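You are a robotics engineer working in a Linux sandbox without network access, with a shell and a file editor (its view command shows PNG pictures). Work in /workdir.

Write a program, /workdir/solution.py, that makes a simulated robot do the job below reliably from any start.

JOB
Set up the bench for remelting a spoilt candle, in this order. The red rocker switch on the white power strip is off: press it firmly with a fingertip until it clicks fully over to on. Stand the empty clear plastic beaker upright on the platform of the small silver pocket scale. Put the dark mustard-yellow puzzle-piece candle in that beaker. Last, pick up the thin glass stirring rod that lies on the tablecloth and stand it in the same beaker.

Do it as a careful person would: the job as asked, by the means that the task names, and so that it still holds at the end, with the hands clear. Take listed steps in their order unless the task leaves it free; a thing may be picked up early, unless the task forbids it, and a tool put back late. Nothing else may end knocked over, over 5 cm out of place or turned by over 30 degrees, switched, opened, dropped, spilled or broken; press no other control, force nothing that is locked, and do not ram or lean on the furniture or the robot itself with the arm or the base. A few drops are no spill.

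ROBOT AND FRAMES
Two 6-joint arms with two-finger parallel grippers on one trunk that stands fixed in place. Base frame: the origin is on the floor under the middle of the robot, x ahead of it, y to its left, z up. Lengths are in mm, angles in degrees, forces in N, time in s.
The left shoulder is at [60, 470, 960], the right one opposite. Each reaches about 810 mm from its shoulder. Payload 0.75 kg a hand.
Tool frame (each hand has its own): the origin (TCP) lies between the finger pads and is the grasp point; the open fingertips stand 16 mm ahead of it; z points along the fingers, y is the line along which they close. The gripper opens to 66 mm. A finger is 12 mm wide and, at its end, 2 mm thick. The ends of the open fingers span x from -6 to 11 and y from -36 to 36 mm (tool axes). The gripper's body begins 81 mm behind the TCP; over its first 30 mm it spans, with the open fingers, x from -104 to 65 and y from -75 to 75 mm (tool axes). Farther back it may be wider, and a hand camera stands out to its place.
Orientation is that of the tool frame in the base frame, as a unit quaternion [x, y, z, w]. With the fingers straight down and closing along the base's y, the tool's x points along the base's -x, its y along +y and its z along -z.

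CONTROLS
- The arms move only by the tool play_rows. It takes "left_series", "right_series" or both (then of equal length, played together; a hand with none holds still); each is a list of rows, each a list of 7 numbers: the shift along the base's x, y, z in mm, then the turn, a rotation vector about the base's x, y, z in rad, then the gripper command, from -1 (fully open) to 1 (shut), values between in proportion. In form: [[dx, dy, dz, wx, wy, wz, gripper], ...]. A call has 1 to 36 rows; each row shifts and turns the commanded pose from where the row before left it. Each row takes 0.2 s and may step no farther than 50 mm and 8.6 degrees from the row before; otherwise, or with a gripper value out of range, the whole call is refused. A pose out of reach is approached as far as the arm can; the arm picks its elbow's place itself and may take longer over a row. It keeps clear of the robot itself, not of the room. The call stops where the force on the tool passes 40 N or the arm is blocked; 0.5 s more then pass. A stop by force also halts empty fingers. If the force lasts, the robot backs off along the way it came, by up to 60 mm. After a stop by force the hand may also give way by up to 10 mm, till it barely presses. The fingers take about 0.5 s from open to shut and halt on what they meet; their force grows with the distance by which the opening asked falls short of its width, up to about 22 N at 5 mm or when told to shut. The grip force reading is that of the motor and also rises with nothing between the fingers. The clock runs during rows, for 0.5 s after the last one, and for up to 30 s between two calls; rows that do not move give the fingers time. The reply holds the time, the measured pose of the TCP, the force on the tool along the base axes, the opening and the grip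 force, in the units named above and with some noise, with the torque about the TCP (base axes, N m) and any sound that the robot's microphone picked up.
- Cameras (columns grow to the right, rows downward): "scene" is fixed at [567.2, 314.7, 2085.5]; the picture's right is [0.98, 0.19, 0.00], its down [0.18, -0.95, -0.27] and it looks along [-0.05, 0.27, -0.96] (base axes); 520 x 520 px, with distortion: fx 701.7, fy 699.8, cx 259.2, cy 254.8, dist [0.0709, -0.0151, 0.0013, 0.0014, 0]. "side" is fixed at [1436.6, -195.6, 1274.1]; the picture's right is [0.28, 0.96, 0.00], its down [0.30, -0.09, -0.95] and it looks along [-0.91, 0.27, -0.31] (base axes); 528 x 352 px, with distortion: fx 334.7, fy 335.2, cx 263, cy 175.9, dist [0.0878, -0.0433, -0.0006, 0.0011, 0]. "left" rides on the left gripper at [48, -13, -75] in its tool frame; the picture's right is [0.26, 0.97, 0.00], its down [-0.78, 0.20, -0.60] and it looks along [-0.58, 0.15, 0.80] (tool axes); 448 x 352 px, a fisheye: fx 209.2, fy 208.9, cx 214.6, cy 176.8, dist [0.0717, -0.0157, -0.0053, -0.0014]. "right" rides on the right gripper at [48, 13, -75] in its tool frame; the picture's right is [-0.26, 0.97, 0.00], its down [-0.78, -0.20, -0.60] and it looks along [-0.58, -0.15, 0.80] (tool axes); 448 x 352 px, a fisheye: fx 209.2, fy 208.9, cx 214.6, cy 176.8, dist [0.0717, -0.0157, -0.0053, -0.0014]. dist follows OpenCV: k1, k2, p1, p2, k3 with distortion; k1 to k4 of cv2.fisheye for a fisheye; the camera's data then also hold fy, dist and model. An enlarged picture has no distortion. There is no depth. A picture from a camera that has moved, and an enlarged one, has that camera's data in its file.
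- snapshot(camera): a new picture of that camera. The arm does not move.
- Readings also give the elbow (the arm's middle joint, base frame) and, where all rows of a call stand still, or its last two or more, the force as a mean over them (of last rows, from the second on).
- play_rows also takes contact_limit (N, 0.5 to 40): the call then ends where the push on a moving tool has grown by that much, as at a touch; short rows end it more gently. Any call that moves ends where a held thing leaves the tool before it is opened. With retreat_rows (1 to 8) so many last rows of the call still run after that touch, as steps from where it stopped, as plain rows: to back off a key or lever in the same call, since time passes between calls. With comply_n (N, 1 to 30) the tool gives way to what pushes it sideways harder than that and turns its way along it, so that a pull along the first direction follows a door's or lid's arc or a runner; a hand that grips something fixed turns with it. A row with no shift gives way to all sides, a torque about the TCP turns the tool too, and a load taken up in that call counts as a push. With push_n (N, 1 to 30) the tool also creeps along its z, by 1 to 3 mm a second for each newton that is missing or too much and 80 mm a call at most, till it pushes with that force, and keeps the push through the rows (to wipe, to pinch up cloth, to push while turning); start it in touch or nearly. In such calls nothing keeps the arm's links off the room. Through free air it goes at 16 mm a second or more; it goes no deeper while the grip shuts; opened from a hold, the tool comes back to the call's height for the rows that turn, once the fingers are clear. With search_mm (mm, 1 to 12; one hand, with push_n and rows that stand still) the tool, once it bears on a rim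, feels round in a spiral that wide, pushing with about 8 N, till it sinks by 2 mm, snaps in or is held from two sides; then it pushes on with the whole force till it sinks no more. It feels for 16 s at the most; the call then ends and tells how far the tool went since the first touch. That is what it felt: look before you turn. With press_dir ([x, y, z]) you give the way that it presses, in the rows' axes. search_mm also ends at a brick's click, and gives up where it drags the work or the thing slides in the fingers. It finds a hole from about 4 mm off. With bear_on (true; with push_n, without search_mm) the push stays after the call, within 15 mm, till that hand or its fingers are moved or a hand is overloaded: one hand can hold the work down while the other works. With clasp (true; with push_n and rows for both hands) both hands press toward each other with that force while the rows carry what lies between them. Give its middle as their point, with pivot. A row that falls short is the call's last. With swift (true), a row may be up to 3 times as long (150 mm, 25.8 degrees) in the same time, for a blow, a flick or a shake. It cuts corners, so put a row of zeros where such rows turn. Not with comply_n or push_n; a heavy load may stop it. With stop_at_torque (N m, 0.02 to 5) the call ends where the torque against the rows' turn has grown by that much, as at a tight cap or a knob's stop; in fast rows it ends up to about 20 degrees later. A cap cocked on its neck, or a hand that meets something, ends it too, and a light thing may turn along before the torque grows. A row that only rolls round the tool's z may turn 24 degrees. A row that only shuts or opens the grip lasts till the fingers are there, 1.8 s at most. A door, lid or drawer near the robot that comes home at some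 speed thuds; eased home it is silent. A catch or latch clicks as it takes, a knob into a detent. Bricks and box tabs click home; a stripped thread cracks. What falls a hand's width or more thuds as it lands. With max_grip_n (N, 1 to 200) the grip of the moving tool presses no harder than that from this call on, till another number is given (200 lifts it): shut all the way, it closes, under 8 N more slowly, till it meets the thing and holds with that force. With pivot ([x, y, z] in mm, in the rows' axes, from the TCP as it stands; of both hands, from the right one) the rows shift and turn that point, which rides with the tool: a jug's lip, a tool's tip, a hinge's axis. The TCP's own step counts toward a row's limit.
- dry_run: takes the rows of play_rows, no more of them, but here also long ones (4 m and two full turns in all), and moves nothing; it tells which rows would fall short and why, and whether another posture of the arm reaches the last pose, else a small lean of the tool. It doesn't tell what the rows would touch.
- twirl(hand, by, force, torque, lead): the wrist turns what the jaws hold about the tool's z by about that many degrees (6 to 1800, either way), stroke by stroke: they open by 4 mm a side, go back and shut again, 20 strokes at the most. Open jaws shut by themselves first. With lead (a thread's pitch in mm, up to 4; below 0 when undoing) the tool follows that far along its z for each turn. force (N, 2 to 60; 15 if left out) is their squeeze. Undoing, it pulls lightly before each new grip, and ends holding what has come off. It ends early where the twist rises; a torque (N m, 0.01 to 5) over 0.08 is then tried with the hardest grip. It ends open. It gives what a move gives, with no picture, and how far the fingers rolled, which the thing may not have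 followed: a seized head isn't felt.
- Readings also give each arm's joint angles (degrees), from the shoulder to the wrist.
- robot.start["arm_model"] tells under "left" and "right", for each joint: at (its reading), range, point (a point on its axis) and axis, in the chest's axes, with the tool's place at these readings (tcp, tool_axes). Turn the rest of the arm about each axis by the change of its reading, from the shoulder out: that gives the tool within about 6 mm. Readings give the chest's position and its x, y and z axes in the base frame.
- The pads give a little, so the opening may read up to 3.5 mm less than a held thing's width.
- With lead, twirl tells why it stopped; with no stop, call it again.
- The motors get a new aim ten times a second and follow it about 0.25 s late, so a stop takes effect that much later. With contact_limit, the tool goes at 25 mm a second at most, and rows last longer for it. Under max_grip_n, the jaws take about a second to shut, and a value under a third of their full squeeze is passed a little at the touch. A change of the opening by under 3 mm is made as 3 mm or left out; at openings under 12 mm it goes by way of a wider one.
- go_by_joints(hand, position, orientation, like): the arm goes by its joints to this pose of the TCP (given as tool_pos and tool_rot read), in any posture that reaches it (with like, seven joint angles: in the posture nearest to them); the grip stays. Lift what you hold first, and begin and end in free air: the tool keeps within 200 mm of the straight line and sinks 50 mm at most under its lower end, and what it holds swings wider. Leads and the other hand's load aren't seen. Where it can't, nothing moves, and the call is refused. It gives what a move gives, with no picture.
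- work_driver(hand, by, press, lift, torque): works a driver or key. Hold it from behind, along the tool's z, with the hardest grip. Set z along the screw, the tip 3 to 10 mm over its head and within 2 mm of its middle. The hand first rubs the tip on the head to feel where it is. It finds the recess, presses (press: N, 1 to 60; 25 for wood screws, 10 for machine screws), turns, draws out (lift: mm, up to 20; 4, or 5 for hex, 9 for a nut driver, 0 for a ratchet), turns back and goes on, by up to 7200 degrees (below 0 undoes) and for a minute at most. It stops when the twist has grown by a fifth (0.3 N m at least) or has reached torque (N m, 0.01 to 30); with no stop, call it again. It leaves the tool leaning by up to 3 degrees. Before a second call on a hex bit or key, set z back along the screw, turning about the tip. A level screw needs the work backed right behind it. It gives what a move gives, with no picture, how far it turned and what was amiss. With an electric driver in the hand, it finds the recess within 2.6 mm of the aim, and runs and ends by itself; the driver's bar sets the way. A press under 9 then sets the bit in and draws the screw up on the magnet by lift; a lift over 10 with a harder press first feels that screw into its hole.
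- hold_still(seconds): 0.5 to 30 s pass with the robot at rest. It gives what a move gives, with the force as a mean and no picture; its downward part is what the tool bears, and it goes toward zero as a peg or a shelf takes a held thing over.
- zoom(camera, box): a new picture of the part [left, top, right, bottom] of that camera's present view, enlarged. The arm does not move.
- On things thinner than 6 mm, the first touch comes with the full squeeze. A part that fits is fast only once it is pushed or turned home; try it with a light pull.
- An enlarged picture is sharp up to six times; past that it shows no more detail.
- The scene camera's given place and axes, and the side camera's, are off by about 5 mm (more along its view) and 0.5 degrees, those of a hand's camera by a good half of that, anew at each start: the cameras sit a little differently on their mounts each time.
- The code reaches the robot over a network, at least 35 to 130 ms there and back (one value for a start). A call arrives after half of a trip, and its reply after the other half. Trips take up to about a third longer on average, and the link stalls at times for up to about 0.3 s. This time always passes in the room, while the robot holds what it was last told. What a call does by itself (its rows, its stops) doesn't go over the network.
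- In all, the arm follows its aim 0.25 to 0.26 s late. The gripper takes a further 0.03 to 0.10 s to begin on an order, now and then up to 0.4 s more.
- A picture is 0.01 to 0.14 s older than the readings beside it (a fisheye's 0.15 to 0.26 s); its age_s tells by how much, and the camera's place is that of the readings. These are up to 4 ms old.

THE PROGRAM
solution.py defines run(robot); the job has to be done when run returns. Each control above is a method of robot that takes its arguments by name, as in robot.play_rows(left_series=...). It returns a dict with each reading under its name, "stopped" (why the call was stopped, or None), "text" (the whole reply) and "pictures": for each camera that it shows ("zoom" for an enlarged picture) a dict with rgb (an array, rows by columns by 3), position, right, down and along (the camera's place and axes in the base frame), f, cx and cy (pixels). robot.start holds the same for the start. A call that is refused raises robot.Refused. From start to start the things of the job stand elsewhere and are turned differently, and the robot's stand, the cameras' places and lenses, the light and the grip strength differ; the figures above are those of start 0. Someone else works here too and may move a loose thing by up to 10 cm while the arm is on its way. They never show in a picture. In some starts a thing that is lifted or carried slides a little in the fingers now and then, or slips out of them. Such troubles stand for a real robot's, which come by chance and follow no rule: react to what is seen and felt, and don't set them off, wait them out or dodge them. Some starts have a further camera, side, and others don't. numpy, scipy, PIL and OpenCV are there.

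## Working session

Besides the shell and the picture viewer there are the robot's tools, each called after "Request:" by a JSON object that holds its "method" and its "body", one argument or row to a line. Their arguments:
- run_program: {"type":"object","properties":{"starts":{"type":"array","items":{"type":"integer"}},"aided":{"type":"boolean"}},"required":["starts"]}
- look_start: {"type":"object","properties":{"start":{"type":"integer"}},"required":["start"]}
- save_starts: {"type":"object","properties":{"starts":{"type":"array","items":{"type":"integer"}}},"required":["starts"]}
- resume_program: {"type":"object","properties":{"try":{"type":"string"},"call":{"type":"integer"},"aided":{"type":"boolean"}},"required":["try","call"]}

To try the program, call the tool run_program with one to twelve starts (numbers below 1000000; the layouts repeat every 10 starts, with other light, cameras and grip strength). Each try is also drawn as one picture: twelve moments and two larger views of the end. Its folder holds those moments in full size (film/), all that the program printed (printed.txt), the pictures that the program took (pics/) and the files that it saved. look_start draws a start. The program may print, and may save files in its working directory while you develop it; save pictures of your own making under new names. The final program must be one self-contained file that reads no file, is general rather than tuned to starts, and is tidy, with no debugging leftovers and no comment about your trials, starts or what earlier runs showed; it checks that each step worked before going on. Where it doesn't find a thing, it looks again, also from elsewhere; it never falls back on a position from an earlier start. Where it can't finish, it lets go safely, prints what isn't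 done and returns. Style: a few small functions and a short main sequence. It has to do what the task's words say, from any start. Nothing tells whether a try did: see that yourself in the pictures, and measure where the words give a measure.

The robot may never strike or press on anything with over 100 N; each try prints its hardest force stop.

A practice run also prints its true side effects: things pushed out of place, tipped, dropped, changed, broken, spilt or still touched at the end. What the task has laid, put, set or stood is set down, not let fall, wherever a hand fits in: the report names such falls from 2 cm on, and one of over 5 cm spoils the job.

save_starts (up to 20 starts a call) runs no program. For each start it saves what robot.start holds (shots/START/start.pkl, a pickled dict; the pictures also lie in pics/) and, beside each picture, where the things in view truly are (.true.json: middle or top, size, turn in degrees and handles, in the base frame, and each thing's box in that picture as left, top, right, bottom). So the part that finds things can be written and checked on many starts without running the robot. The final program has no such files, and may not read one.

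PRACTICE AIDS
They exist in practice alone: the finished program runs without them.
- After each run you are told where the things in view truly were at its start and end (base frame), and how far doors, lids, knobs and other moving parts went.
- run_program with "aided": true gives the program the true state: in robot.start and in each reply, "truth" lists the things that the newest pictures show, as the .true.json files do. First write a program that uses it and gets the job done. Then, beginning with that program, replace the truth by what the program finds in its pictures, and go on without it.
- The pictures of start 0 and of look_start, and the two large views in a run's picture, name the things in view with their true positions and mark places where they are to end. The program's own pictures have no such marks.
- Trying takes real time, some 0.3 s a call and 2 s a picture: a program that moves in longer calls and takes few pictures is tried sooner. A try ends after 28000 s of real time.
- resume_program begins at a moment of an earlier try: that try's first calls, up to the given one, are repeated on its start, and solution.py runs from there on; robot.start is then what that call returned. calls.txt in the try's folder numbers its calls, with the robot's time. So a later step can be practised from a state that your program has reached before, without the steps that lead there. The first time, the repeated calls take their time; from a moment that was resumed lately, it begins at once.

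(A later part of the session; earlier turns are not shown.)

```bash
cd /workdir; cat > t1.py <<'E'
import pickle,json,numpy as np,cv2
ims=[]
for s in range(20):
    d=pickle.load(open(f'shots/{s}/start.pkl','rb'))
    t=json.load(open(f'shots/{s}/pics/000_scene.true.json'))
    print(s,list(d['pictures']),d['left_tool_pos'],d['right_tool_pos'],d['pictures']['scene']['position'],d['pictures']['scene']['along'],d['pictures']['scene']['f'],d['chest position'])
    for x in t['things']:
        print('    ',{k:v for k,v in x.items() if k not in('box','moves','shut_open')})
    ims.append(d['pictures']['scene']['rgb'][...,::-1])
for j in range(0,20,6):
    x=ims[j:j+6]
    while len(x)<6: x.append(ims[0]*0)
    cv2.imwrite(f'pics/m{j}.png',np.vstack([np.hstack(x[:3]),np.hstack(x[3:])]))
E
python3 t1.py
```

```text
0 ['scene', 'right', 'left', 'side'] [253.7, 364.2, 1089.5] [396.4, -469.4, 1036.8] [ 567.2  314.7 2085.5] [-0.051   0.2672 -0.9623] 701.7 [-0.1, 0.0, 960.0]
     {'name': 'power strip switch', 'centre': [464.0, 836.0, 790.0], 'handles': [[463.0, 837.0, 793.0]], 'axis': [0.71, 0.71, 0.0], 'pivot': [464.0, 836.0, 788.0], 'now': -12.0}
     {'name': 'plastic beaker', 'centre': [734.0, 498.0, 805.0], 'size': [73.0, 71.0, 91.0], 'yaw': -144.0, 'tilt': 0, 'foot_top_z': [760.0, 851.0]}
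     {'name': 'scale platform', 'top': [625.0, 653.0, 777.0], 'size': [52.0, 58.0], 'yaw': -45.0}
     {'name': 'puzzle piece candle', 'centre': [616.0, 418.0, 782.0], 'size': [44.0, 13.0, 44.0], 'yaw': 100.0, 'tilt': 0, 'foot_top_z': [760.0, 804.0]}
     {'name': 'glass stirring rod', 'centre': [491.0, 463.0, 762.0], 'size': [5.0, 5.0, 160.0], 'yaw': -45.0, 'tilt': 90, 'foot_top_z': [760.0, 765.0]}
     {'name': 'wax beaker', 'top': [734.0, 498.0, 764.0], 'size': [46.0, 46.0], 'yaw': -144.0}
1 ['scene', 'right', 'left', 'side'] [310.8, 171.0, 1068.1] [333.8, -117.5, 1036.2] [ 634.    19.1 1701.7] [-0.3473  0.1118 -0.931 ] 515.2 [-0.0, 0.2, 959.9]
     {'name': 'power strip switch', 'centre': [519.0, 263.0, 790.0], 'handles': [[519.0, 264.0, 793.0]], 'axis': [1.0, 0.0, 0.0], 'pivot': [519.0, 263.0, 788.0], 'now': -12.0}
     {'name': 'plastic beaker', 'centre': [398.0, -105.0, 805.0], 'size': [73.0, 71.0, 91.0], 'yaw': -34.0, 'tilt': 0, 'foot_top_z': [760.0, 851.0]}
     {'name': 'scale platform', 'top': [504.0, 20.0, 777.0], 'size': [52.0, 58.0], 'yaw': -90.0}
     {'name': 'puzzle piece candle', 'centre': [312.0, -108.0, 782.0], 'size': [44.0, 13.0, 44.0], 'yaw': 60.0, 'tilt': 0, 'foot_top_z': [760.0, 804.0]}
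     {'name': 'glass stirring rod', 'centre': [275.0, -20.0, 762.0], 'size': [5.0, 5.0, 160.0], 'yaw': -90.0, 'tilt': 90, 'foot_top_z': [760.0, 765.0]}
     {'name': 'wax beaker', 'top': [398.0, -105.0, 764.0], 'size': [46.0, 46.0], 'yaw': -34.0}
     {'name': 'tare key', 'centre': [440.0, 6.0, 775.0], 'handles': [[440.0, 6.0, 776.0]], 'axis': [0.0, 0.0, -1.0], 'now': -0.0}
     {'name': 'scale power key', 'centre': [440.0, 34.0, 775.0], 'handles': [[440.0, 34.0, 776.0]], 'axis': [0.0, 0.0, -1.0], 'now': -0.0}
     {'name': 'pocket scale', 'centre': [480.0, 20.0, 768.0], 'size': [62.0, 116.0, 17.0], 'yaw': -90.0, 'tilt': 0, 'foot_top_z': [760.0, 777.0]}
     {'name': 'paper tissue', 'centre': [573.0, -187.0, 762.0], 'corners': [[623.0, -174.0, 761.0], [591.0, -141.0, 761.0], [524.0, -205.0, 760.0], [552.0, -237.0, 761.0]], 'top_z': 773.0, 'own_corners': [[595.0, -142.0, 760.0], [591.0, -141.0, 761.0], [590.0, -141.0, 761.0], [594.0, -143.0, 762.0]], 'lies_open': 0.29}
     {'name': 'paper tissue', 'centre': [574.0, -202.0, 765.0], 'corners': [[621.0, -181.0, 761.0], [584.0, -153.0, 762.0], [529.0, -227.0, 766.0], [561.0, -254.0, 760.0]], 'top_z': 779.0, 'own_corners': [[588.0, -154.0, 762.0], [584.0, -153.0, 762.0], [584.0, -154.0, 763.0], [588.0, -155.0, 764.0]], 'lies_open': 0.28}
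     {'name': 'paper tissue', 'centre': [581.0, -213.0, 767.0], 'corners': [[623.0, -183.0, 763.0], [581.0, -164.0, 766.0], [542.0, -247.0, 769.0], [578.0, -267.0, 760.0]], 'top_z': 781.0, 'own_corners': [[585.0, -164.0, 766.0], [581.0, -164.0, 766.0], [581.0, -164.0, 767.0], [585.0, -164.0, 767.0]], 'lies_open': 0.29}
     {'name': 'hot plate cord', 'centre': [538.0, 207.0, 749.0], 'corners': [[742.0, 179.0, 778.0], [709.0, 227.0, 768.0], [441.0, 253.0, 684.0], [471.0, 126.0, 733.0]], 'top_z': 803.0}
     {'name': 'power strip', 'centre': [563.0, 263.0, 774.0], 'size': [52.0, 140.0, 28.0], 'yaw': -90.0, 'tilt': 0, 'foot_top_z': [760.0, 788.0]}
     {'name': 'hot plate plug', 'centre': [600.0, 263.0, 790.0], 'size': [32.0, 33.0, 36.0], 'yaw': -90.0, 'tilt': 0, 'foot_top_z': [772.0, 808.0]}
     {'name': 'wood slice coaster', 'centre': [664.0, -51.0, 765.0], 'size': [98.0, 98.0, 11.0], 'yaw': -50.0, 'tilt': 0, 'foot_top_z': [760.0, 771.0]}
2 ['scene', 'right', 'left', 'side'] [308.5, 174.2, 1107.0] [342.2, -92.3, 1035.7] [ 565.5   77.9 1724.9] [-0.2642  0.0184 -0.9643] 550.4 [0.1, 0.1, 959.9]
     {'name': 'power strip switch', 'centre': [519.0, 263.0, 790.0], 'handles': [[519.0, 264.0, 793.0]], 'axis': [1.0, 0.0, 0.0], 'pivot': [519.0, 263.0, 788.0], 'now': -12.0}
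     {'name': 'plastic beaker', 'centre': [473.0, -116.0, 805.0], 'size': [73.0, 71.0, 91.0], 'yaw': 112.0, 'tilt': 0, 'foot_top_z': [760.0, 851.0]}
     {'name': 'scale platform', 'top': [504.0, 20.0, 777.0], 'size': [52.0, 58.0], 'yaw': -90.0}
     {'name': 'puzzle piece candle', 'centre': [352.0, 81.0, 782.0], 'size': [44.0, 13.0, 44.0], 'yaw': 2.0, 'tilt': 0, 'foot_top_z': [760.0, 804.0]}
     {'name': 'glass stirring rod', 'centre': [275.0, -20.0, 762.0], 'size': [5.0, 5.0, 160.0], 'yaw': -90.0, 'tilt': 90, 'foot_top_z': [760.0, 765.0]}
     {'name': 'wax beaker', 'top': [473.0, -116.0, 764.0], 'size': [46.0, 46.0], 'yaw': 112.0}
     {'name': 'tare key', 'centre': [440.0, 6.0, 775.0], 'handles': [[440.0, 6.0, 776.0]], 'axis': [0.0, 0.0, -1.0], 'now': -0.0}
     {'name': 'scale power key', 'centre': [440.0, 34.0, 775.0], 'handles': [[440.0, 34.0, 776.0]], 'axis': [0.0, 0.0, -1.0], 'now': -0.0}
     {'name': 'pocket scale', 'centre': [480.0, 20.0, 768.0], 'size': [62.0, 116.0, 17.0], 'yaw': -90.0, 'tilt': 0, 'foot_top_z': [760.0, 777.0]}
     {'name': 'paper tissue', 'centre': [573.0, -187.0, 762.0], 'corners': [[623.0, -174.0, 761.0], [591.0, -141.0, 761.0], [524.0, -205.0, 760.0], [552.0, -237.0, 761.0]], 'top_z': 773.0, 'own_corners': [[595.0, -142.0, 760.0], [591.0, -141.0, 761.0], [590.0, -141.0, 761.0], [594.0, -143.0, 762.0]], 'lies_open': 0.29}
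     {'name': 'paper tissue', 'centre': [574.0, -202.0, 765.0], 'corners': [[621.0, -181.0, 761.0], [584.0, -153.0, 762.0], [529.0, -227.0, 766.0], [561.0, -254.0, 760.0]], 'top_z': 779.0, 'own_corners': [[588.0, -154.0, 762.0], [584.0, -153.0, 762.0], [584.0, -154.0, 763.0], [588.0, -155.0, 764.0]], 'lies_open': 0.28}
     {'name': 'paper tissue', 'centre': [581.0, -213.0, 767.0], 'corners': [[623.0, -183.0, 763.0], [581.0, -164.0, 766.0], [542.0, -247.0, 769.0], [578.0, -267.0, 760.0]], 'top_z': 781.0, 'own_corners': [[585.0, -164.0, 766.0], [581.0, -164.0, 766.0], [581.0, -164.0, 767.0], [585.0, -164.0, 767.0]], 'lies_open': 0.29}
     {'name': 'wood slice coaster', 'centre': [664.0, -51.0, 765.0], 'size': [98.0, 98.0, 11.0], 'yaw': -50.0, 'tilt': 0, 'foot_top_z': [760.0, 771.0]}
     {'name': 'hot plate cord', 'centre': [538.0, 207.0, 749.0], 'corners': [[742.0, 179.0, 778.0], [709.0, 227.0, 768.0], [441.0, 253.0, 684.0], [471.0, 126.0, 733.0]], 'top_z': 803.0}
     {'name': 'power strip', 'centre': [563.0, 263.0, 774.0], 'size': [52.0, 140.0, 28.0], 'yaw': -90.0, 'tilt': 0, 'foot_top_z': [760.0, 788.0]}
     {'name': 'hot plate plug', 'centre': [600.0, 263.0, 790.0], 'size': [32.0, 33.0, 36.0], 'yaw': -90.0, 'tilt': 0, 'foot_top_z': [772.0, 808.0]}
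3 ['scene', 'right', 'left', 'side'] [329.2, 130.6, 1036.3] [326.7, -136.1, 1036.9] [ 458.    70.6 1758.5] [-0.1057  0.0394 -0.9936] 537.5 [-0.1, 0.1, 959.8]
     {'name': 'power strip switch', 'centre': [519.0, 263.0, 790.0], 'handles': [[519.0, 264.0, 793.0]], 'axis': [1.0, 0.0, 0.0], 'pivot': [519.0, 263.0, 788.0], 'now': -12.0}
     {'name': 'plastic beaker', 'centre': [474.0, -96.0, 805.0], 'size': [73.0, 71.0, 91.0], 'yaw': -159.0, 'tilt': 0, 'foot_top_z': [760.0, 851.0]}
     {'name': 'scale platform', 'top': [504.0, 20.0, 777.0], 'size': [52.0, 58.0], 'yaw': -90.0}
     {'name': 'puzzle piece candle', 'centre': [454.0, -178.0, 782.0], 'size': [44.0, 13.0, 44.0], 'yaw': 109.0, 'tilt': 0, 'foot_top_z': [760.0, 804.0]}
     {'name': 'glass stirring rod', 'centre': [275.0, -20.0, 762.0], 'size': [5.0, 5.0, 160.0], 'yaw': -90.0, 'tilt': 90, 'foot_top_z': [760.0, 765.0]}
     {'name': 'wax beaker', 'top': [474.0, -96.0, 764.0], 'size': [46.0, 46.0], 'yaw': -159.0}
     {'name': 'scale power key', 'centre': [440.0, 34.0, 775.0], 'handles': [[440.0, 34.0, 776.0]], 'axis': [0.0, 0.0, -1.0], 'now': -0.0}
     {'name': 'tare key', 'centre': [440.0, 6.0, 775.0], 'handles': [[440.0, 6.0, 776.0]], 'axis': [0.0, 0.0, -1.0], 'now': -0.0}
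     {'name': 'pocket scale', 'centre': [480.0, 20.0, 768.0], 'size': [62.0, 116.0, 17.0], 'yaw': -90.0, 'tilt': 0, 'foot_top_z': [760.0, 777.0]}
     {'name': 'hot plate cord', 'centre': [538.0, 207.0, 749.0], 'corners': [[742.0, 179.0, 778.0], [709.0, 227.0, 768.0], [441.0, 253.0, 684.0], [471.0, 126.0, 733.0]], 'top_z': 803.0}
     {'name': 'paper tissue', 'centre': [573.0, -187.0, 762.0], 'corners': [[623.0, -174.0, 761.0], [591.0, -141.0, 761.0], [524.0, -205.0, 760.0], [552.0, -237.0, 761.0]], 'top_z': 773.0, 'own_corners': [[595.0, -142.0, 760.0], [591.0, -141.0, 761.0], [590.0, -141.0, 761.0], [594.0, -143.0, 762.0]], 'lies_open': 0.29}
     {'name': 'paper tissue', 'centre': [574.0, -202.0, 765.0], 'corners': [[621.0, -181.0, 761.0], [584.0, -153.0, 762.0], [529.0, -227.0, 766.0], [561.0, -254.0, 760.0]], 'top_z': 779.0, 'own_corners': [[588.0, -154.0, 762.0], [584.0, -153.0, 762.0], [584.0, -154.0, 763.0], [588.0, -155.0, 764.0]], 'lies_open': 0.28}
     {'name': 'power strip', 'centre': [563.0, 263.0, 774.0], 'size': [52.0, 140.0, 28.0], 'yaw': -90.0, 'tilt': 0, 'foot_top_z': [760.0, 788.0]}
     {'name': 'paper tissue', 'centre': [581.0, -213.0, 767.0], 'corners': [[623.0, -183.0, 763.0], [581.0, -164.0, 766.0], [542.0, -247.0, 769.0], [578.0, -267.0, 760.0]], 'top_z': 781.0, 'own_corners': [[585.0, -164.0, 766.0], [581.0, -164.0, 766.0], [581.0, -164.0, 767.0], [585.0, -164.0, 767.0]], 'lies_open': 0.29}
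     {'name': 'hot plate plug', 'centre': [600.0, 263.0, 790.0], 'size': [32.0, 33.0, 36.0], 'yaw': -90.0, 'tilt': 0, 'foot_top_z': [772.0, 808.0]}
     {'name': 'empty tealight tin', 'centre': [663.0, 302.0, 847.0], 'size': [38.0, 38.0, 14.0], 'yaw': -74.0, 'tilt': 130, 'foot_top_z': [827.0, 866.0]}
4 ['scene', 'right', 'left', 'side'] [333.6, 119.6, 1036.1] [338.1, -104.3, 1036.2] [ 537.6   33.3 1746.2] [-0.2125  0.0576 -0.9755] 496.5 [0.1, -0.1, 960.0]
     {'name': 'power strip switch', 'centre': [519.0, 263.0, 790.0], 'handles': [[519.0, 264.0, 793.0]], 'axis': [1.0, 0.0, 0.0], 'pivot': [519.0, 263.0, 788.0], 'now': -12.0}
     {'name': 'plastic beaker', 'centre': [450.0, -156.0, 805.0], 'size': [73.0, 71.0, 91.0], 'yaw': -129.0, 'tilt': 0, 'foot_top_z': [760.0, 851.0]}
     {'name': 'scale platform', 'top': [504.0, 20.0, 777.0], 'size': [52.0, 58.0], 'yaw': -90.0}
     {'name': 'puzzle piece candle', 'centre': [319.0, -70.0, 782.0], 'size': [44.0, 13.0, 44.0], 'yaw': -105.0, 'tilt': 0, 'foot_top_z': [760.0, 804.0]}
     {'name': 'glass stirring rod', 'centre': [275.0, -20.0, 762.0], 'size': [5.0, 5.0, 160.0], 'yaw': -90.0, 'tilt': 90, 'foot_top_z': [760.0, 765.0]}
     {'name': 'wax beaker', 'top': [450.0, -156.0, 764.0], 'size': [46.0, 46.0], 'yaw': -129.0}
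     {'name': 'scale power key', 'centre': [440.0, 34.0, 775.0], 'handles': [[440.0, 34.0, 776.0]], 'axis': [0.0, 0.0, -1.0], 'now': -0.0}
     {'name': 'tare key', 'centre': [440.0, 6.0, 775.0], 'handles': [[440.0, 6.0, 776.0]], 'axis': [0.0, 0.0, -1.0], 'now': -0.0}
     {'name': 'pocket scale', 'centre': [480.0, 20.0, 768.0], 'size': [62.0, 116.0, 17.0], 'yaw': -90.0, 'tilt': 0, 'foot_top_z': [760.0, 777.0]}
     {'name': 'hot plate cord', 'centre': [538.0, 207.0, 749.0], 'corners': [[742.0, 179.0, 778.0], [709.0, 227.0, 768.0], [441.0, 253.0, 684.0], [471.0, 126.0, 733.0]], 'top_z': 803.0}
     {'name': 'paper tissue', 'centre': [573.0, -187.0, 762.0], 'corners': [[623.0, -174.0, 761.0], [591.0, -141.0, 761.0], [524.0, -205.0, 760.0], [552.0, -237.0, 761.0]], 'top_z': 773.0, 'own_corners': [[595.0, -142.0, 760.0], [591.0, -141.0, 761.0], [590.0, -141.0, 761.0], [594.0, -143.0, 762.0]], 'lies_open': 0.29}
     {'name': 'paper tissue', 'centre': [574.0, -202.0, 765.0], 'corners': [[621.0, -181.0, 761.0], [584.0, -153.0, 762.0], [529.0, -227.0, 766.0], [561.0, -254.0, 760.0]], 'top_z': 779.0, 'own_corners': [[588.0, -154.0, 762.0], [584.0, -153.0, 762.0], [584.0, -154.0, 763.0], [588.0, -155.0, 764.0]], 'lies_open': 0.28}
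     {'name': 'power strip', 'centre': [563.0, 263.0, 774.0], 'size': [52.0, 140.0, 28.0], 'yaw': -90.0, 'tilt': 0, 'foot_top_z': [760.0, 788.0]}
     {'name': 'paper tissue', 'centre': [581.0, -213.0, 767.0], 'corners': [[623.0, -183.0, 763.0], [581.0, -164.0, 766.0], [542.0, -247.0, 769.0], [578.0, -267.0, 760.0]], 'top_z': 781.0, 'own_corners': [[585.0, -164.0, 766.0], [581.0, -164.0, 766.0], [581.0, -164.0, 767.0], [585.0, -164.0, 767.0]], 'lies_open': 0.29}
     {'name': 'hot plate plug', 'centre': [600.0, 263.0, 790.0], 'size': [32.0, 33.0, 36.0], 'yaw': -90.0, 'tilt': 0, 'foot_top_z': [772.0, 808.0]}
     {'name': 'empty tealight tin', 'centre': [663.0, 302.0, 847.0], 'size': [38.0, 38.0, 14.0], 'yaw': -74.0, 'tilt': 130, 'foot_top_z': [827.0, 866.0]}
5 ['scene', 'right', 'left', 'side'] [204.1, 696.5, 1102.1] [352.0, -39.7, 1035.3] [ 232.8  543.7 1837.5] [ 0.2472 -0.431  -0.8678] 607.5 [-0.0, 0.1, 959.9]
     {'name': 'power strip switch', 'centre': [569.0, 413.0, 790.0], 'handles': [[569.0, 414.0, 793.0]], 'axis': [1.0, 0.0, 0.0], 'pivot': [569.0, 413.0, 788.0], 'now': -12.0}
     {'name': 'plastic beaker', 'centre': [509.0, -64.0, 805.0], 'size': [73.0, 71.0, 91.0], 'yaw': -18.0, 'tilt': 0, 'foot_top_z': [760.0, 851.0]}
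     {'name': 'scale platform', 'top': [554.0, 170.0, 777.0], 'size': [52.0, 58.0], 'yaw': -90.0}
     {'name': 'puzzle piece candle', 'centre': [330.0, 39.0, 782.0], 'size': [44.0, 13.0, 44.0], 'yaw': 142.0, 'tilt': 0, 'foot_top_z': [760.0, 804.0]}
     {'name': 'glass stirring rod', 'centre': [325.0, 130.0, 762.0], 'size': [5.0, 5.0, 160.0], 'yaw': -90.0, 'tilt': 90, 'foot_top_z': [760.0, 765.0]}
     {'name': 'wax beaker', 'top': [509.0, -64.0, 764.0], 'size': [46.0, 46.0], 'yaw': -18.0}
     {'name': 'tare key', 'centre': [490.0, 156.0, 775.0], 'handles': [[490.0, 156.0, 776.0]], 'axis': [0.0, 0.0, -1.0], 'now': -0.0}
     {'name': 'scale power key', 'centre': [490.0, 184.0, 775.0], 'handles': [[490.0, 184.0, 776.0]], 'axis': [0.0, 0.0, -1.0], 'now': -0.0}
     {'name': 'pocket scale', 'centre': [530.0, 170.0, 768.0], 'size': [62.0, 116.0, 17.0], 'yaw': -90.0, 'tilt': 0, 'foot_top_z': [760.0, 777.0]}
     {'name': 'paper tissue', 'centre': [624.0, -52.0, 765.0], 'corners': [[671.0, -31.0, 761.0], [634.0, -3.0, 762.0], [579.0, -77.0, 766.0], [611.0, -104.0, 760.0]], 'top_z': 779.0, 'own_corners': [[638.0, -4.0, 762.0], [634.0, -3.0, 762.0], [634.0, -4.0, 763.0], [638.0, -5.0, 764.0]], 'lies_open': 0.28}
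     {'name': 'paper tissue', 'centre': [623.0, -37.0, 762.0], 'corners': [[673.0, -24.0, 761.0], [641.0, 9.0, 761.0], [574.0, -55.0, 760.0], [602.0, -87.0, 761.0]], 'top_z': 773.0, 'own_corners': [[645.0, 8.0, 760.0], [641.0, 9.0, 761.0], [640.0, 9.0, 761.0], [644.0, 7.0, 762.0]], 'lies_open': 0.29}
     {'name': 'paper tissue', 'centre': [631.0, -63.0, 767.0], 'corners': [[673.0, -33.0, 763.0], [631.0, -14.0, 766.0], [592.0, -97.0, 769.0], [628.0, -117.0, 760.0]], 'top_z': 781.0, 'own_corners': [[635.0, -14.0, 766.0], [631.0, -14.0, 766.0], [631.0, -14.0, 767.0], [635.0, -14.0, 767.0]], 'lies_open': 0.29}
< truncated lines 89-220 >
...[[440.0, 34.0, 776.0]], 'axis': [0.0, 0.0, -1.0], 'now': -0.0}
     {'name': 'pocket scale', 'centre': [480.0, 20.0, 768.0], 'size': [62.0, 116.0, 17.0], 'yaw': -90.0, 'tilt': 0, 'foot_top_z': [760.0, 777.0]}
     {'name': 'paper tissue', 'centre': [573.0, -187.0, 762.0], 'corners': [[623.0, -174.0, 761.0], [591.0, -141.0, 761.0], [524.0, -205.0, 760.0], [552.0, -237.0, 761.0]], 'top_z': 773.0, 'own_corners': [[595.0, -142.0, 760.0], [591.0, -141.0, 761.0], [590.0, -141.0, 761.0], [594.0, -143.0, 762.0]], 'lies_open': 0.29}
     {'name': 'paper tissue', 'centre': [574.0, -202.0, 765.0], 'corners': [[621.0, -181.0, 761.0], [584.0, -153.0, 762.0], [529.0, -227.0, 766.0], [561.0, -254.0, 760.0]], 'top_z': 779.0, 'own_corners': [[588.0, -154.0, 762.0], [584.0, -153.0, 762.0], [584.0, -154.0, 763.0], [588.0, -155.0, 764.0]], 'lies_open': 0.28}
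     {'name': 'paper tissue', 'centre': [581.0, -213.0, 767.0], 'corners': [[623.0, -183.0, 763.0], [581.0, -164.0, 766.0], [542.0, -247.0, 769.0], [578.0, -267.0, 760.0]], 'top_z': 781.0, 'own_corners': [[585.0, -164.0, 766.0], [581.0, -164.0, 766.0], [581.0, -164.0, 767.0], [585.0, -164.0, 767.0]], 'lies_open': 0.29}
     {'name': 'hot plate cord', 'centre': [538.0, 207.0, 749.0], 'corners': [[742.0, 179.0, 778.0], [709.0, 227.0, 768.0], [441.0, 253.0, 684.0], [471.0, 126.0, 733.0]], 'top_z': 803.0}
     {'name': 'power strip', 'centre': [563.0, 263.0, 774.0], 'size': [52.0, 140.0, 28.0], 'yaw': -90.0, 'tilt': 0, 'foot_top_z': [760.0, 788.0]}
     {'name': 'hot plate plug', 'centre': [600.0, 263.0, 790.0], 'size': [32.0, 33.0, 36.0], 'yaw': -90.0, 'tilt': 0, 'foot_top_z': [772.0, 808.0]}
     {'name': 'empty tealight tin', 'centre': [663.0, 302.0, 847.0], 'size': [38.0, 38.0, 14.0], 'yaw': -74.0, 'tilt': 130, 'foot_top_z': [827.0, 866.0]}
15 ['scene', 'right', 'left', 'side'] [297.7, 192.0, 1130.9] [344.8, -80.6, 1036.0] [ 583.2   67.9 1768.2] [-0.1073  0.1656 -0.9803] 558.5 [-0.1, -0.1, 959.9]
     {'name': 'power strip switch', 'centre': [569.0, 413.0, 790.0], 'handles': [[569.0, 414.0, 793.0]], 'axis': [1.0, 0.0, 0.0], 'pivot': [569.0, 413.0, 788.0], 'now': -12.0}
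     {'name': 'plastic beaker', 'centre': [509.0, -64.0, 805.0], 'size': [73.0, 71.0, 91.0], 'yaw': -18.0, 'tilt': 0, 'foot_top_z': [760.0, 851.0]}
     {'name': 'scale platform', 'top': [554.0, 170.0, 777.0], 'size': [52.0, 58.0], 'yaw': -90.0}
     {'name': 'puzzle piece candle', 'centre': [330.0, 39.0, 782.0], 'size': [44.0, 13.0, 44.0], 'yaw': 142.0, 'tilt': 0, 'foot_top_z': [760.0, 804.0]}
     {'name': 'glass stirring rod', 'centre': [325.0, 130.0, 762.0], 'size': [5.0, 5.0, 160.0], 'yaw': -90.0, 'tilt': 90, 'foot_top_z': [760.0, 765.0]}
     {'name': 'wax beaker', 'top': [509.0, -64.0, 764.0], 'size': [46.0, 46.0], 'yaw': -18.0}
     {'name': 'tare key', 'centre': [490.0, 156.0, 775.0], 'handles': [[490.0, 156.0, 776.0]], 'axis': [0.0, 0.0, -1.0], 'now': -0.0}
     {'name': 'paper tissue', 'centre': [624.0, -52.0, 765.0], 'corners': [[671.0, -31.0, 761.0], [634.0, -3.0, 762.0], [579.0, -77.0, 766.0], [611.0, -104.0, 760.0]], 'top_z': 779.0, 'own_corners': [[638.0, -4.0, 762.0], [634.0, -3.0, 762.0], [634.0, -4.0, 763.0], [638.0, -5.0, 764.0]], 'lies_open': 0.28}
     {'name': 'paper tissue', 'centre': [623.0, -37.0, 762.0], 'corners': [[673.0, -24.0, 761.0], [641.0, 9.0, 761.0], [574.0, -55.0, 760.0], [602.0, -87.0, 761.0]], 'top_z': 773.0, 'own_corners': [[645.0, 8.0, 760.0], [641.0, 9.0, 761.0], [640.0, 9.0, 761.0], [644.0, 7.0, 762.0]], 'lies_open': 0.29}
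     {'name': 'paper tissue', 'centre': [631.0, -63.0, 767.0], 'corners': [[673.0, -33.0, 763.0], [631.0, -14.0, 766.0], [592.0, -97.0, 769.0], [628.0, -117.0, 760.0]], 'top_z': 781.0, 'own_corners': [[635.0, -14.0, 766.0], [631.0, -14.0, 766.0], [631.0, -14.0, 767.0], [635.0, -14.0, 767.0]], 'lies_open': 0.29}
     {'name': 'scale power key', 'centre': [490.0, 184.0, 775.0], 'handles': [[490.0, 184.0, 776.0]], 'axis': [0.0, 0.0, -1.0], 'now': -0.0}
     {'name': 'pocket scale', 'centre': [530.0, 170.0, 768.0], 'size': [62.0, 116.0, 17.0], 'yaw': -90.0, 'tilt': 0, 'foot_top_z': [760.0, 777.0]}
16 ['scene', 'right', 'left', 'side'] [290.8, 300.8, 1133.4] [289.4, -12.9, 1034.7] [ 520.3  321.3 1759.3] [-0.1732 -0.1571 -0.9723] 443.7 [-0.1, -0.0, 960.0]
     {'name': 'power strip switch', 'centre': [569.0, 413.0, 790.0], 'handles': [[569.0, 414.0, 793.0]], 'axis': [1.0, 0.0, 0.0], 'pivot': [569.0, 413.0, 788.0], 'now': -12.0}
     {'name': 'plastic beaker', 'centre': [429.0, 30.0, 805.0], 'size': [73.0, 71.0, 91.0], 'yaw': -148.0, 'tilt': 0, 'foot_top_z': [760.0, 851.0]}
     {'name': 'scale platform', 'top': [554.0, 170.0, 777.0], 'size': [52.0, 58.0], 'yaw': -90.0}
     {'name': 'puzzle piece candle', 'centre': [407.0, -51.0, 782.0], 'size': [44.0, 13.0, 44.0], 'yaw': -165.0, 'tilt': 0, 'foot_top_z': [760.0, 804.0]}
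     {'name': 'glass stirring rod', 'centre': [325.0, 130.0, 762.0], 'size': [5.0, 5.0, 160.0], 'yaw': -90.0, 'tilt': 90, 'foot_top_z': [760.0, 765.0]}
     {'name': 'wax beaker', 'top': [429.0, 30.0, 764.0], 'size': [46.0, 46.0], 'yaw': -148.0}
     {'name': 'tare key', 'centre': [490.0, 156.0, 775.0], 'handles': [[490.0, 156.0, 776.0]], 'axis': [0.0, 0.0, -1.0], 'now': -0.0}
     {'name': 'scale power key', 'centre': [490.0, 184.0, 775.0], 'handles': [[490.0, 184.0, 776.0]], 'axis': [0.0, 0.0, -1.0], 'now': -0.0}
     {'name': 'pocket scale', 'centre': [530.0, 170.0, 768.0], 'size': [62.0, 116.0, 17.0], 'yaw': -90.0, 'tilt': 0, 'foot_top_z': [760.0, 777.0]}
     {'name': 'paper tissue', 'centre': [623.0, -37.0, 762.0], 'corners': [[673.0, -24.0, 761.0], [641.0, 9.0, 761.0], [574.0, -55.0, 760.0], [602.0, -87.0, 761.0]], 'top_z': 773.0, 'own_corners': [[645.0, 8.0, 760.0], [641.0, 9.0, 761.0], [640.0, 9.0, 761.0], [644.0, 7.0, 762.0]], 'lies_open': 0.29}
     {'name': 'paper tissue', 'centre': [624.0, -52.0, 765.0], 'corners': [[671.0, -31.0, 761.0], [634.0, -3.0, 762.0], [579.0, -77.0, 766.0], [611.0, -104.0, 760.0]], 'top_z': 779.0, 'own_corners': [[638.0, -4.0, 762.0], [634.0, -3.0, 762.0], [634.0, -4.0, 763.0], [638.0, -5.0, 764.0]], 'lies_open': 0.28}
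     {'name': 'paper tissue', 'centre': [631.0, -63.0, 767.0], 'corners': [[673.0, -33.0, 763.0], [631.0, -14.0, 766.0], [592.0, -97.0, 769.0], [628.0, -117.0, 760.0]], 'top_z': 781.0, 'own_corners': [[635.0, -14.0, 766.0], [631.0, -14.0, 766.0], [631.0, -14.0, 767.0], [635.0, -14.0, 767.0]], 'lies_open': 0.29}
17 ['scene', 'right', 'left', 'side'] [296.6, 194.4, 1121.1] [340.6, -96.9, 1036.2] [ 584.    31.8 1718.3] [-0.2769  0.119  -0.9535] 453.9 [0.0, -0.1, 960.1]
     {'name': 'power strip switch', 'centre': [519.0, 313.0, 790.0], 'handles': [[519.0, 314.0, 793.0]], 'axis': [1.0, 0.0, 0.0], 'pivot': [519.0, 313.0, 788.0], 'now': -12.0}
     {'name': 'plastic beaker', 'centre': [430.0, -68.0, 805.0], 'size': [73.0, 71.0, 91.0], 'yaw': 41.0, 'tilt': 0, 'foot_top_z': [760.0, 851.0]}
     {'name': 'scale platform', 'top': [504.0, 70.0, 777.0], 'size': [52.0, 58.0], 'yaw': -90.0}
     {'name': 'puzzle piece candle', 'centre': [413.0, 121.0, 782.0], 'size': [44.0, 13.0, 44.0], 'yaw': 175.0, 'tilt': 0, 'foot_top_z': [760.0, 804.0]}
     {'name': 'glass stirring rod', 'centre': [275.0, 30.0, 762.0], 'size': [5.0, 5.0, 160.0], 'yaw': -90.0, 'tilt': 90, 'foot_top_z': [760.0, 765.0]}
     {'name': 'wax beaker', 'top': [430.0, -68.0, 764.0], 'size': [46.0, 46.0], 'yaw': 41.0}
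     {'name': 'tare key', 'centre': [440.0, 56.0, 775.0], 'handles': [[440.0, 56.0, 776.0]], 'axis': [0.0, 0.0, -1.0], 'now': -0.0}
     {'name': 'scale power key', 'centre': [440.0, 84.0, 775.0], 'handles': [[440.0, 84.0, 776.0]], 'axis': [0.0, 0.0, -1.0], 'now': -0.0}
     {'name': 'pocket scale', 'centre': [480.0, 70.0, 768.0], 'size': [62.0, 116.0, 17.0], 'yaw': -90.0, 'tilt': 0, 'foot_top_z': [760.0, 777.0]}
     {'name': 'paper tissue', 'centre': [573.0, -137.0, 762.0], 'corners': [[623.0, -124.0, 761.0], [591.0, -91.0, 761.0], [524.0, -155.0, 760.0], [552.0, -187.0, 761.0]], 'top_z': 773.0, 'own_corners': [[595.0, -92.0, 760.0], [591.0, -91.0, 761.0], [590.0, -91.0, 761.0], [594.0, -93.0, 762.0]], 'lies_open': 0.29}
     {'name': 'paper tissue', 'centre': [574.0, -152.0, 765.0], 'corners': [[621.0, -131.0, 761.0], [584.0, -104.0, 762.0], [529.0, -177.0, 766.0], [561.0, -204.0, 760.0]], 'top_z': 779.0, 'own_corners': [[588.0, -104.0, 762.0], [584.0, -104.0, 762.0], [584.0, -104.0, 763.0], [588.0, -105.0, 764.0]], 'lies_open': 0.28}
     {'name': 'paper tissue', 'centre': [581.0, -164.0, 767.0], 'corners': [[623.0, -133.0, 763.0], [581.0, -114.0, 766.0], [542.0, -198.0, 769.0], [578.0, -217.0, 760.0]], 'top_z': 781.0, 'own_corners': [[585.0, -114.0, 766.0], [581.0, -114.0, 766.0], [581.0, -114.0, 767.0], [585.0, -115.0, 767.0]], 'lies_open': 0.29}
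     {'name': 'wicked tealight tin', 'centre': [675.0, -118.0, 770.0], 'size': [38.0, 38.0, 21.0], 'yaw': 126.0, 'tilt': 0, 'foot_top_z': [760.0, 781.0]}
     {'name': 'wood slice coaster', 'centre': [664.0, -1.0, 765.0], 'size': [98.0, 98.0, 11.0], 'yaw': -50.0, 'tilt': 0, 'foot_top_z': [760.0, 771.0]}
     {'name': 'wicked tealight tin', 'centre': [667.0, -231.0, 770.0], 'size': [38.0, 38.0, 21.0], 'yaw': 4.0, 'tilt': 0, 'foot_top_z': [760.0, 781.0]}
     {'name': 'wicked tealight tin', 'centre': [694.0, -153.0, 770.0], 'size': [38.0, 38.0, 21.0], 'yaw': -57.0, 'tilt': 0, 'foot_top_z': [760.0, 781.0]}
18 ['scene', 'right', 'left', 'side'] [314.5, 163.6, 1036.6] [337.4, -108.4, 1036.1] [ 611.7  241.  1702.2] [-0.3403 -0.1822 -0.9225] 555.2 [0.0, 0.1, 959.9]
     {'name': 'power strip switch', 'centre': [519.0, 313.0, 790.0], 'handles': [[519.0, 314.0, 793.0]], 'axis': [1.0, 0.0, 0.0], 'pivot': [519.0, 313.0, 788.0], 'now': -12.0}
     {'name': 'plastic beaker', 'centre': [447.0, -80.0, 805.0], 'size': [73.0, 71.0, 91.0], 'yaw': -80.0, 'tilt': 0, 'foot_top_z': [760.0, 851.0]}
     {'name': 'scale platform', 'top': [504.0, 70.0, 777.0], 'size': [52.0, 58.0], 'yaw': -90.0}
     {'name': 'puzzle piece candle', 'centre': [364.0, -68.0, 782.0], 'size': [44.0, 13.0, 44.0], 'yaw': -173.0, 'tilt': 0, 'foot_top_z': [760.0, 804.0]}
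     {'name': 'glass stirring rod', 'centre': [275.0, 30.0, 762.0], 'size': [5.0, 5.0, 160.0], 'yaw': -90.0, 'tilt': 90, 'foot_top_z': [760.0, 765.0]}
     {'name': 'wax beaker', 'top': [447.0, -80.0, 764.0], 'size': [46.0, 46.0], 'yaw': -80.0}
     {'name': 'scale power key', 'centre': [440.0, 84.0, 775.0], 'handles': [[440.0, 84.0, 776.0]], 'axis': [0.0, 0.0, -1.0], 'now': -0.0}
     {'name': 'tare key', 'centre': [440.0, 56.0, 775.0], 'handles': [[440.0, 56.0, 776.0]], 'axis': [0.0, 0.0, -1.0], 'now': -0.0}
     {'name': 'pocket scale', 'centre': [480.0, 70.0, 768.0], 'size': [62.0, 116.0, 17.0], 'yaw': -90.0, 'tilt': 0, 'foot_top_z': [760.0, 777.0]}
     {'name': 'paper tissue', 'centre': [573.0, -137.0, 762.0], 'corners': [[623.0, -124.0, 761.0], [591.0, -91.0, 761.0], [524.0, -155.0, 760.0], [552.0, -187.0, 761.0]], 'top_z': 773.0, 'own_corners': [[595.0, -92.0, 760.0], [591.0, -91.0, 761.0], [590.0, -91.0, 761.0], [594.0, -93.0, 762.0]], 'lies_open': 0.29}
     {'name': 'paper tissue', 'centre': [574.0, -152.0, 765.0], 'corners': [[621.0, -131.0, 761.0], [584.0, -104.0, 762.0], [529.0, -177.0, 766.0], [561.0, -204.0, 760.0]], 'top_z': 779.0, 'own_corners': [[588.0, -104.0, 762.0], [584.0, -104.0, 762.0], [584.0, -104.0, 763.0], [588.0, -105.0, 764.0]], 'lies_open': 0.28}
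     {'name': 'paper tissue', 'centre': [581.0, -164.0, 767.0], 'corners': [[623.0, -133.0, 763.0], [581.0, -114.0, 766.0], [542.0, -198.0, 769.0], [578.0, -217.0, 760.0]], 'top_z': 781.0, 'own_corners': [[585.0, -114.0, 766.0], [581.0, -114.0, 766.0], [581.0, -114.0, 767.0], [585.0, -115.0, 767.0]], 'lies_open': 0.29}
     {'name': 'hot plate cord', 'centre': [538.0, 257.0, 749.0], 'corners': [[742.0, 229.0, 778.0], [709.0, 277.0, 768.0], [441.0, 303.0, 684.0], [471.0, 176.0, 733.0]], 'top_z': 803.0}
     {'name': 'power strip', 'centre': [563.0, 313.0, 774.0], 'size': [52.0, 140.0, 28.0], 'yaw': -90.0, 'tilt': 0, 'foot_top_z': [760.0, 788.0]}
     {'name': 'hot plate plug', 'centre': [600.0, 313.0, 790.0], 'size': [32.0, 33.0, 36.0], 'yaw': -90.0, 'tilt': 0, 'foot_top_z': [772.0, 808.0]}
     {'name': 'wicked tealight tin', 'centre': [675.0, -118.0, 770.0], 'size': [38.0, 38.0, 21.0], 'yaw': 126.0, 'tilt': 0, 'foot_top_z': [760.0, 781.0]}
19 ['scene', 'right', 'left', 'side'] [311.5, 278.9, 1138.3] [349.5, -55.2, 1035.4] [ 483.6  330.9 1770.2] [-0.1108 -0.1989 -0.9737] 418.4 [-0.2, -0.1, 960.0]
     {'name': 'power strip switch', 'centre': [569.0, 413.0, 790.0], 'handles': [[569.0, 414.0, 793.0]], 'axis': [1.0, 0.0, 0.0], 'pivot': [569.0, 413.0, 788.0], 'now': -12.0}
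     {'name': 'plastic beaker', 'centre': [451.0, -29.0, 805.0], 'size': [73.0, 71.0, 91.0], 'yaw': -170.0, 'tilt': 0, 'foot_top_z': [760.0, 851.0]}
     {'name': 'scale platform', 'top': [554.0, 170.0, 777.0], 'size': [52.0, 58.0], 'yaw': -90.0}
     {'name': 'puzzle piece candle', 'centre': [379.0, 196.0, 782.0], 'size': [44.0, 13.0, 44.0], 'yaw': -137.0, 'tilt': 0, 'foot_top_z': [760.0, 804.0]}
     {'name': 'glass stirring rod', 'centre': [325.0, 130.0, 762.0], 'size': [5.0, 5.0, 160.0], 'yaw': -90.0, 'tilt': 90, 'foot_top_z': [760.0, 765.0]}
     {'name': 'wax beaker', 'top': [451.0, -29.0, 764.0], 'size': [46.0, 46.0], 'yaw': -170.0}
     {'name': 'tare key', 'centre': [490.0, 156.0, 775.0], 'handles': [[490.0, 156.0, 776.0]], 'axis': [0.0, 0.0, -1.0], 'now': -0.0}
     {'name': 'paper tissue', 'centre': [624.0, -52.0, 765.0], 'corners': [[671.0, -31.0, 761.0], [634.0, -4.0, 762.0], [579.0, -77.0, 766.0], [611.0, -104.0, 760.0]], 'top_z': 779.0, 'own_corners': [[638.0, -4.0, 762.0], [634.0, -4.0, 762.0], [634.0, -4.0, 763.0], [638.0, -5.0, 764.0]], 'lies_open': 0.28}
     {'name': 'scale power key', 'centre': [490.0, 184.0, 775.0], 'handles': [[490.0, 184.0, 776.0]], 'axis': [0.0, 0.0, -1.0], 'now': -0.0}
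     {'name': 'paper tissue', 'centre': [623.0, -37.0, 762.0], 'corners': [[673.0, -24.0, 761.0], [641.0, 9.0, 761.0], [574.0, -55.0, 760.0], [602.0, -87.0, 761.0]], 'top_z': 773.0, 'own_corners': [[645.0, 8.0, 760.0], [641.0, 9.0, 761.0], [640.0, 9.0, 761.0], [644.0, 7.0, 762.0]], 'lies_open': 0.29}
     {'name': 'paper tissue', 'centre': [631.0, -64.0, 767.0], 'corners': [[673.0, -33.0, 763.0], [631.0, -14.0, 766.0], [592.0, -98.0, 769.0], [628.0, -117.0, 760.0]], 'top_z': 781.0, 'own_corners': [[635.0, -14.0, 766.0], [631.0, -14.0, 766.0], [631.0, -14.0, 767.0], [635.0, -15.0, 767.0]], 'lies_open': 0.29}
     {'name': 'pocket scale', 'centre': [530.0, 170.0, 768.0], 'size': [62.0, 116.0, 17.0], 'yaw': -90.0, 'tilt': 0, 'foot_top_z': [760.0, 777.0]}
```

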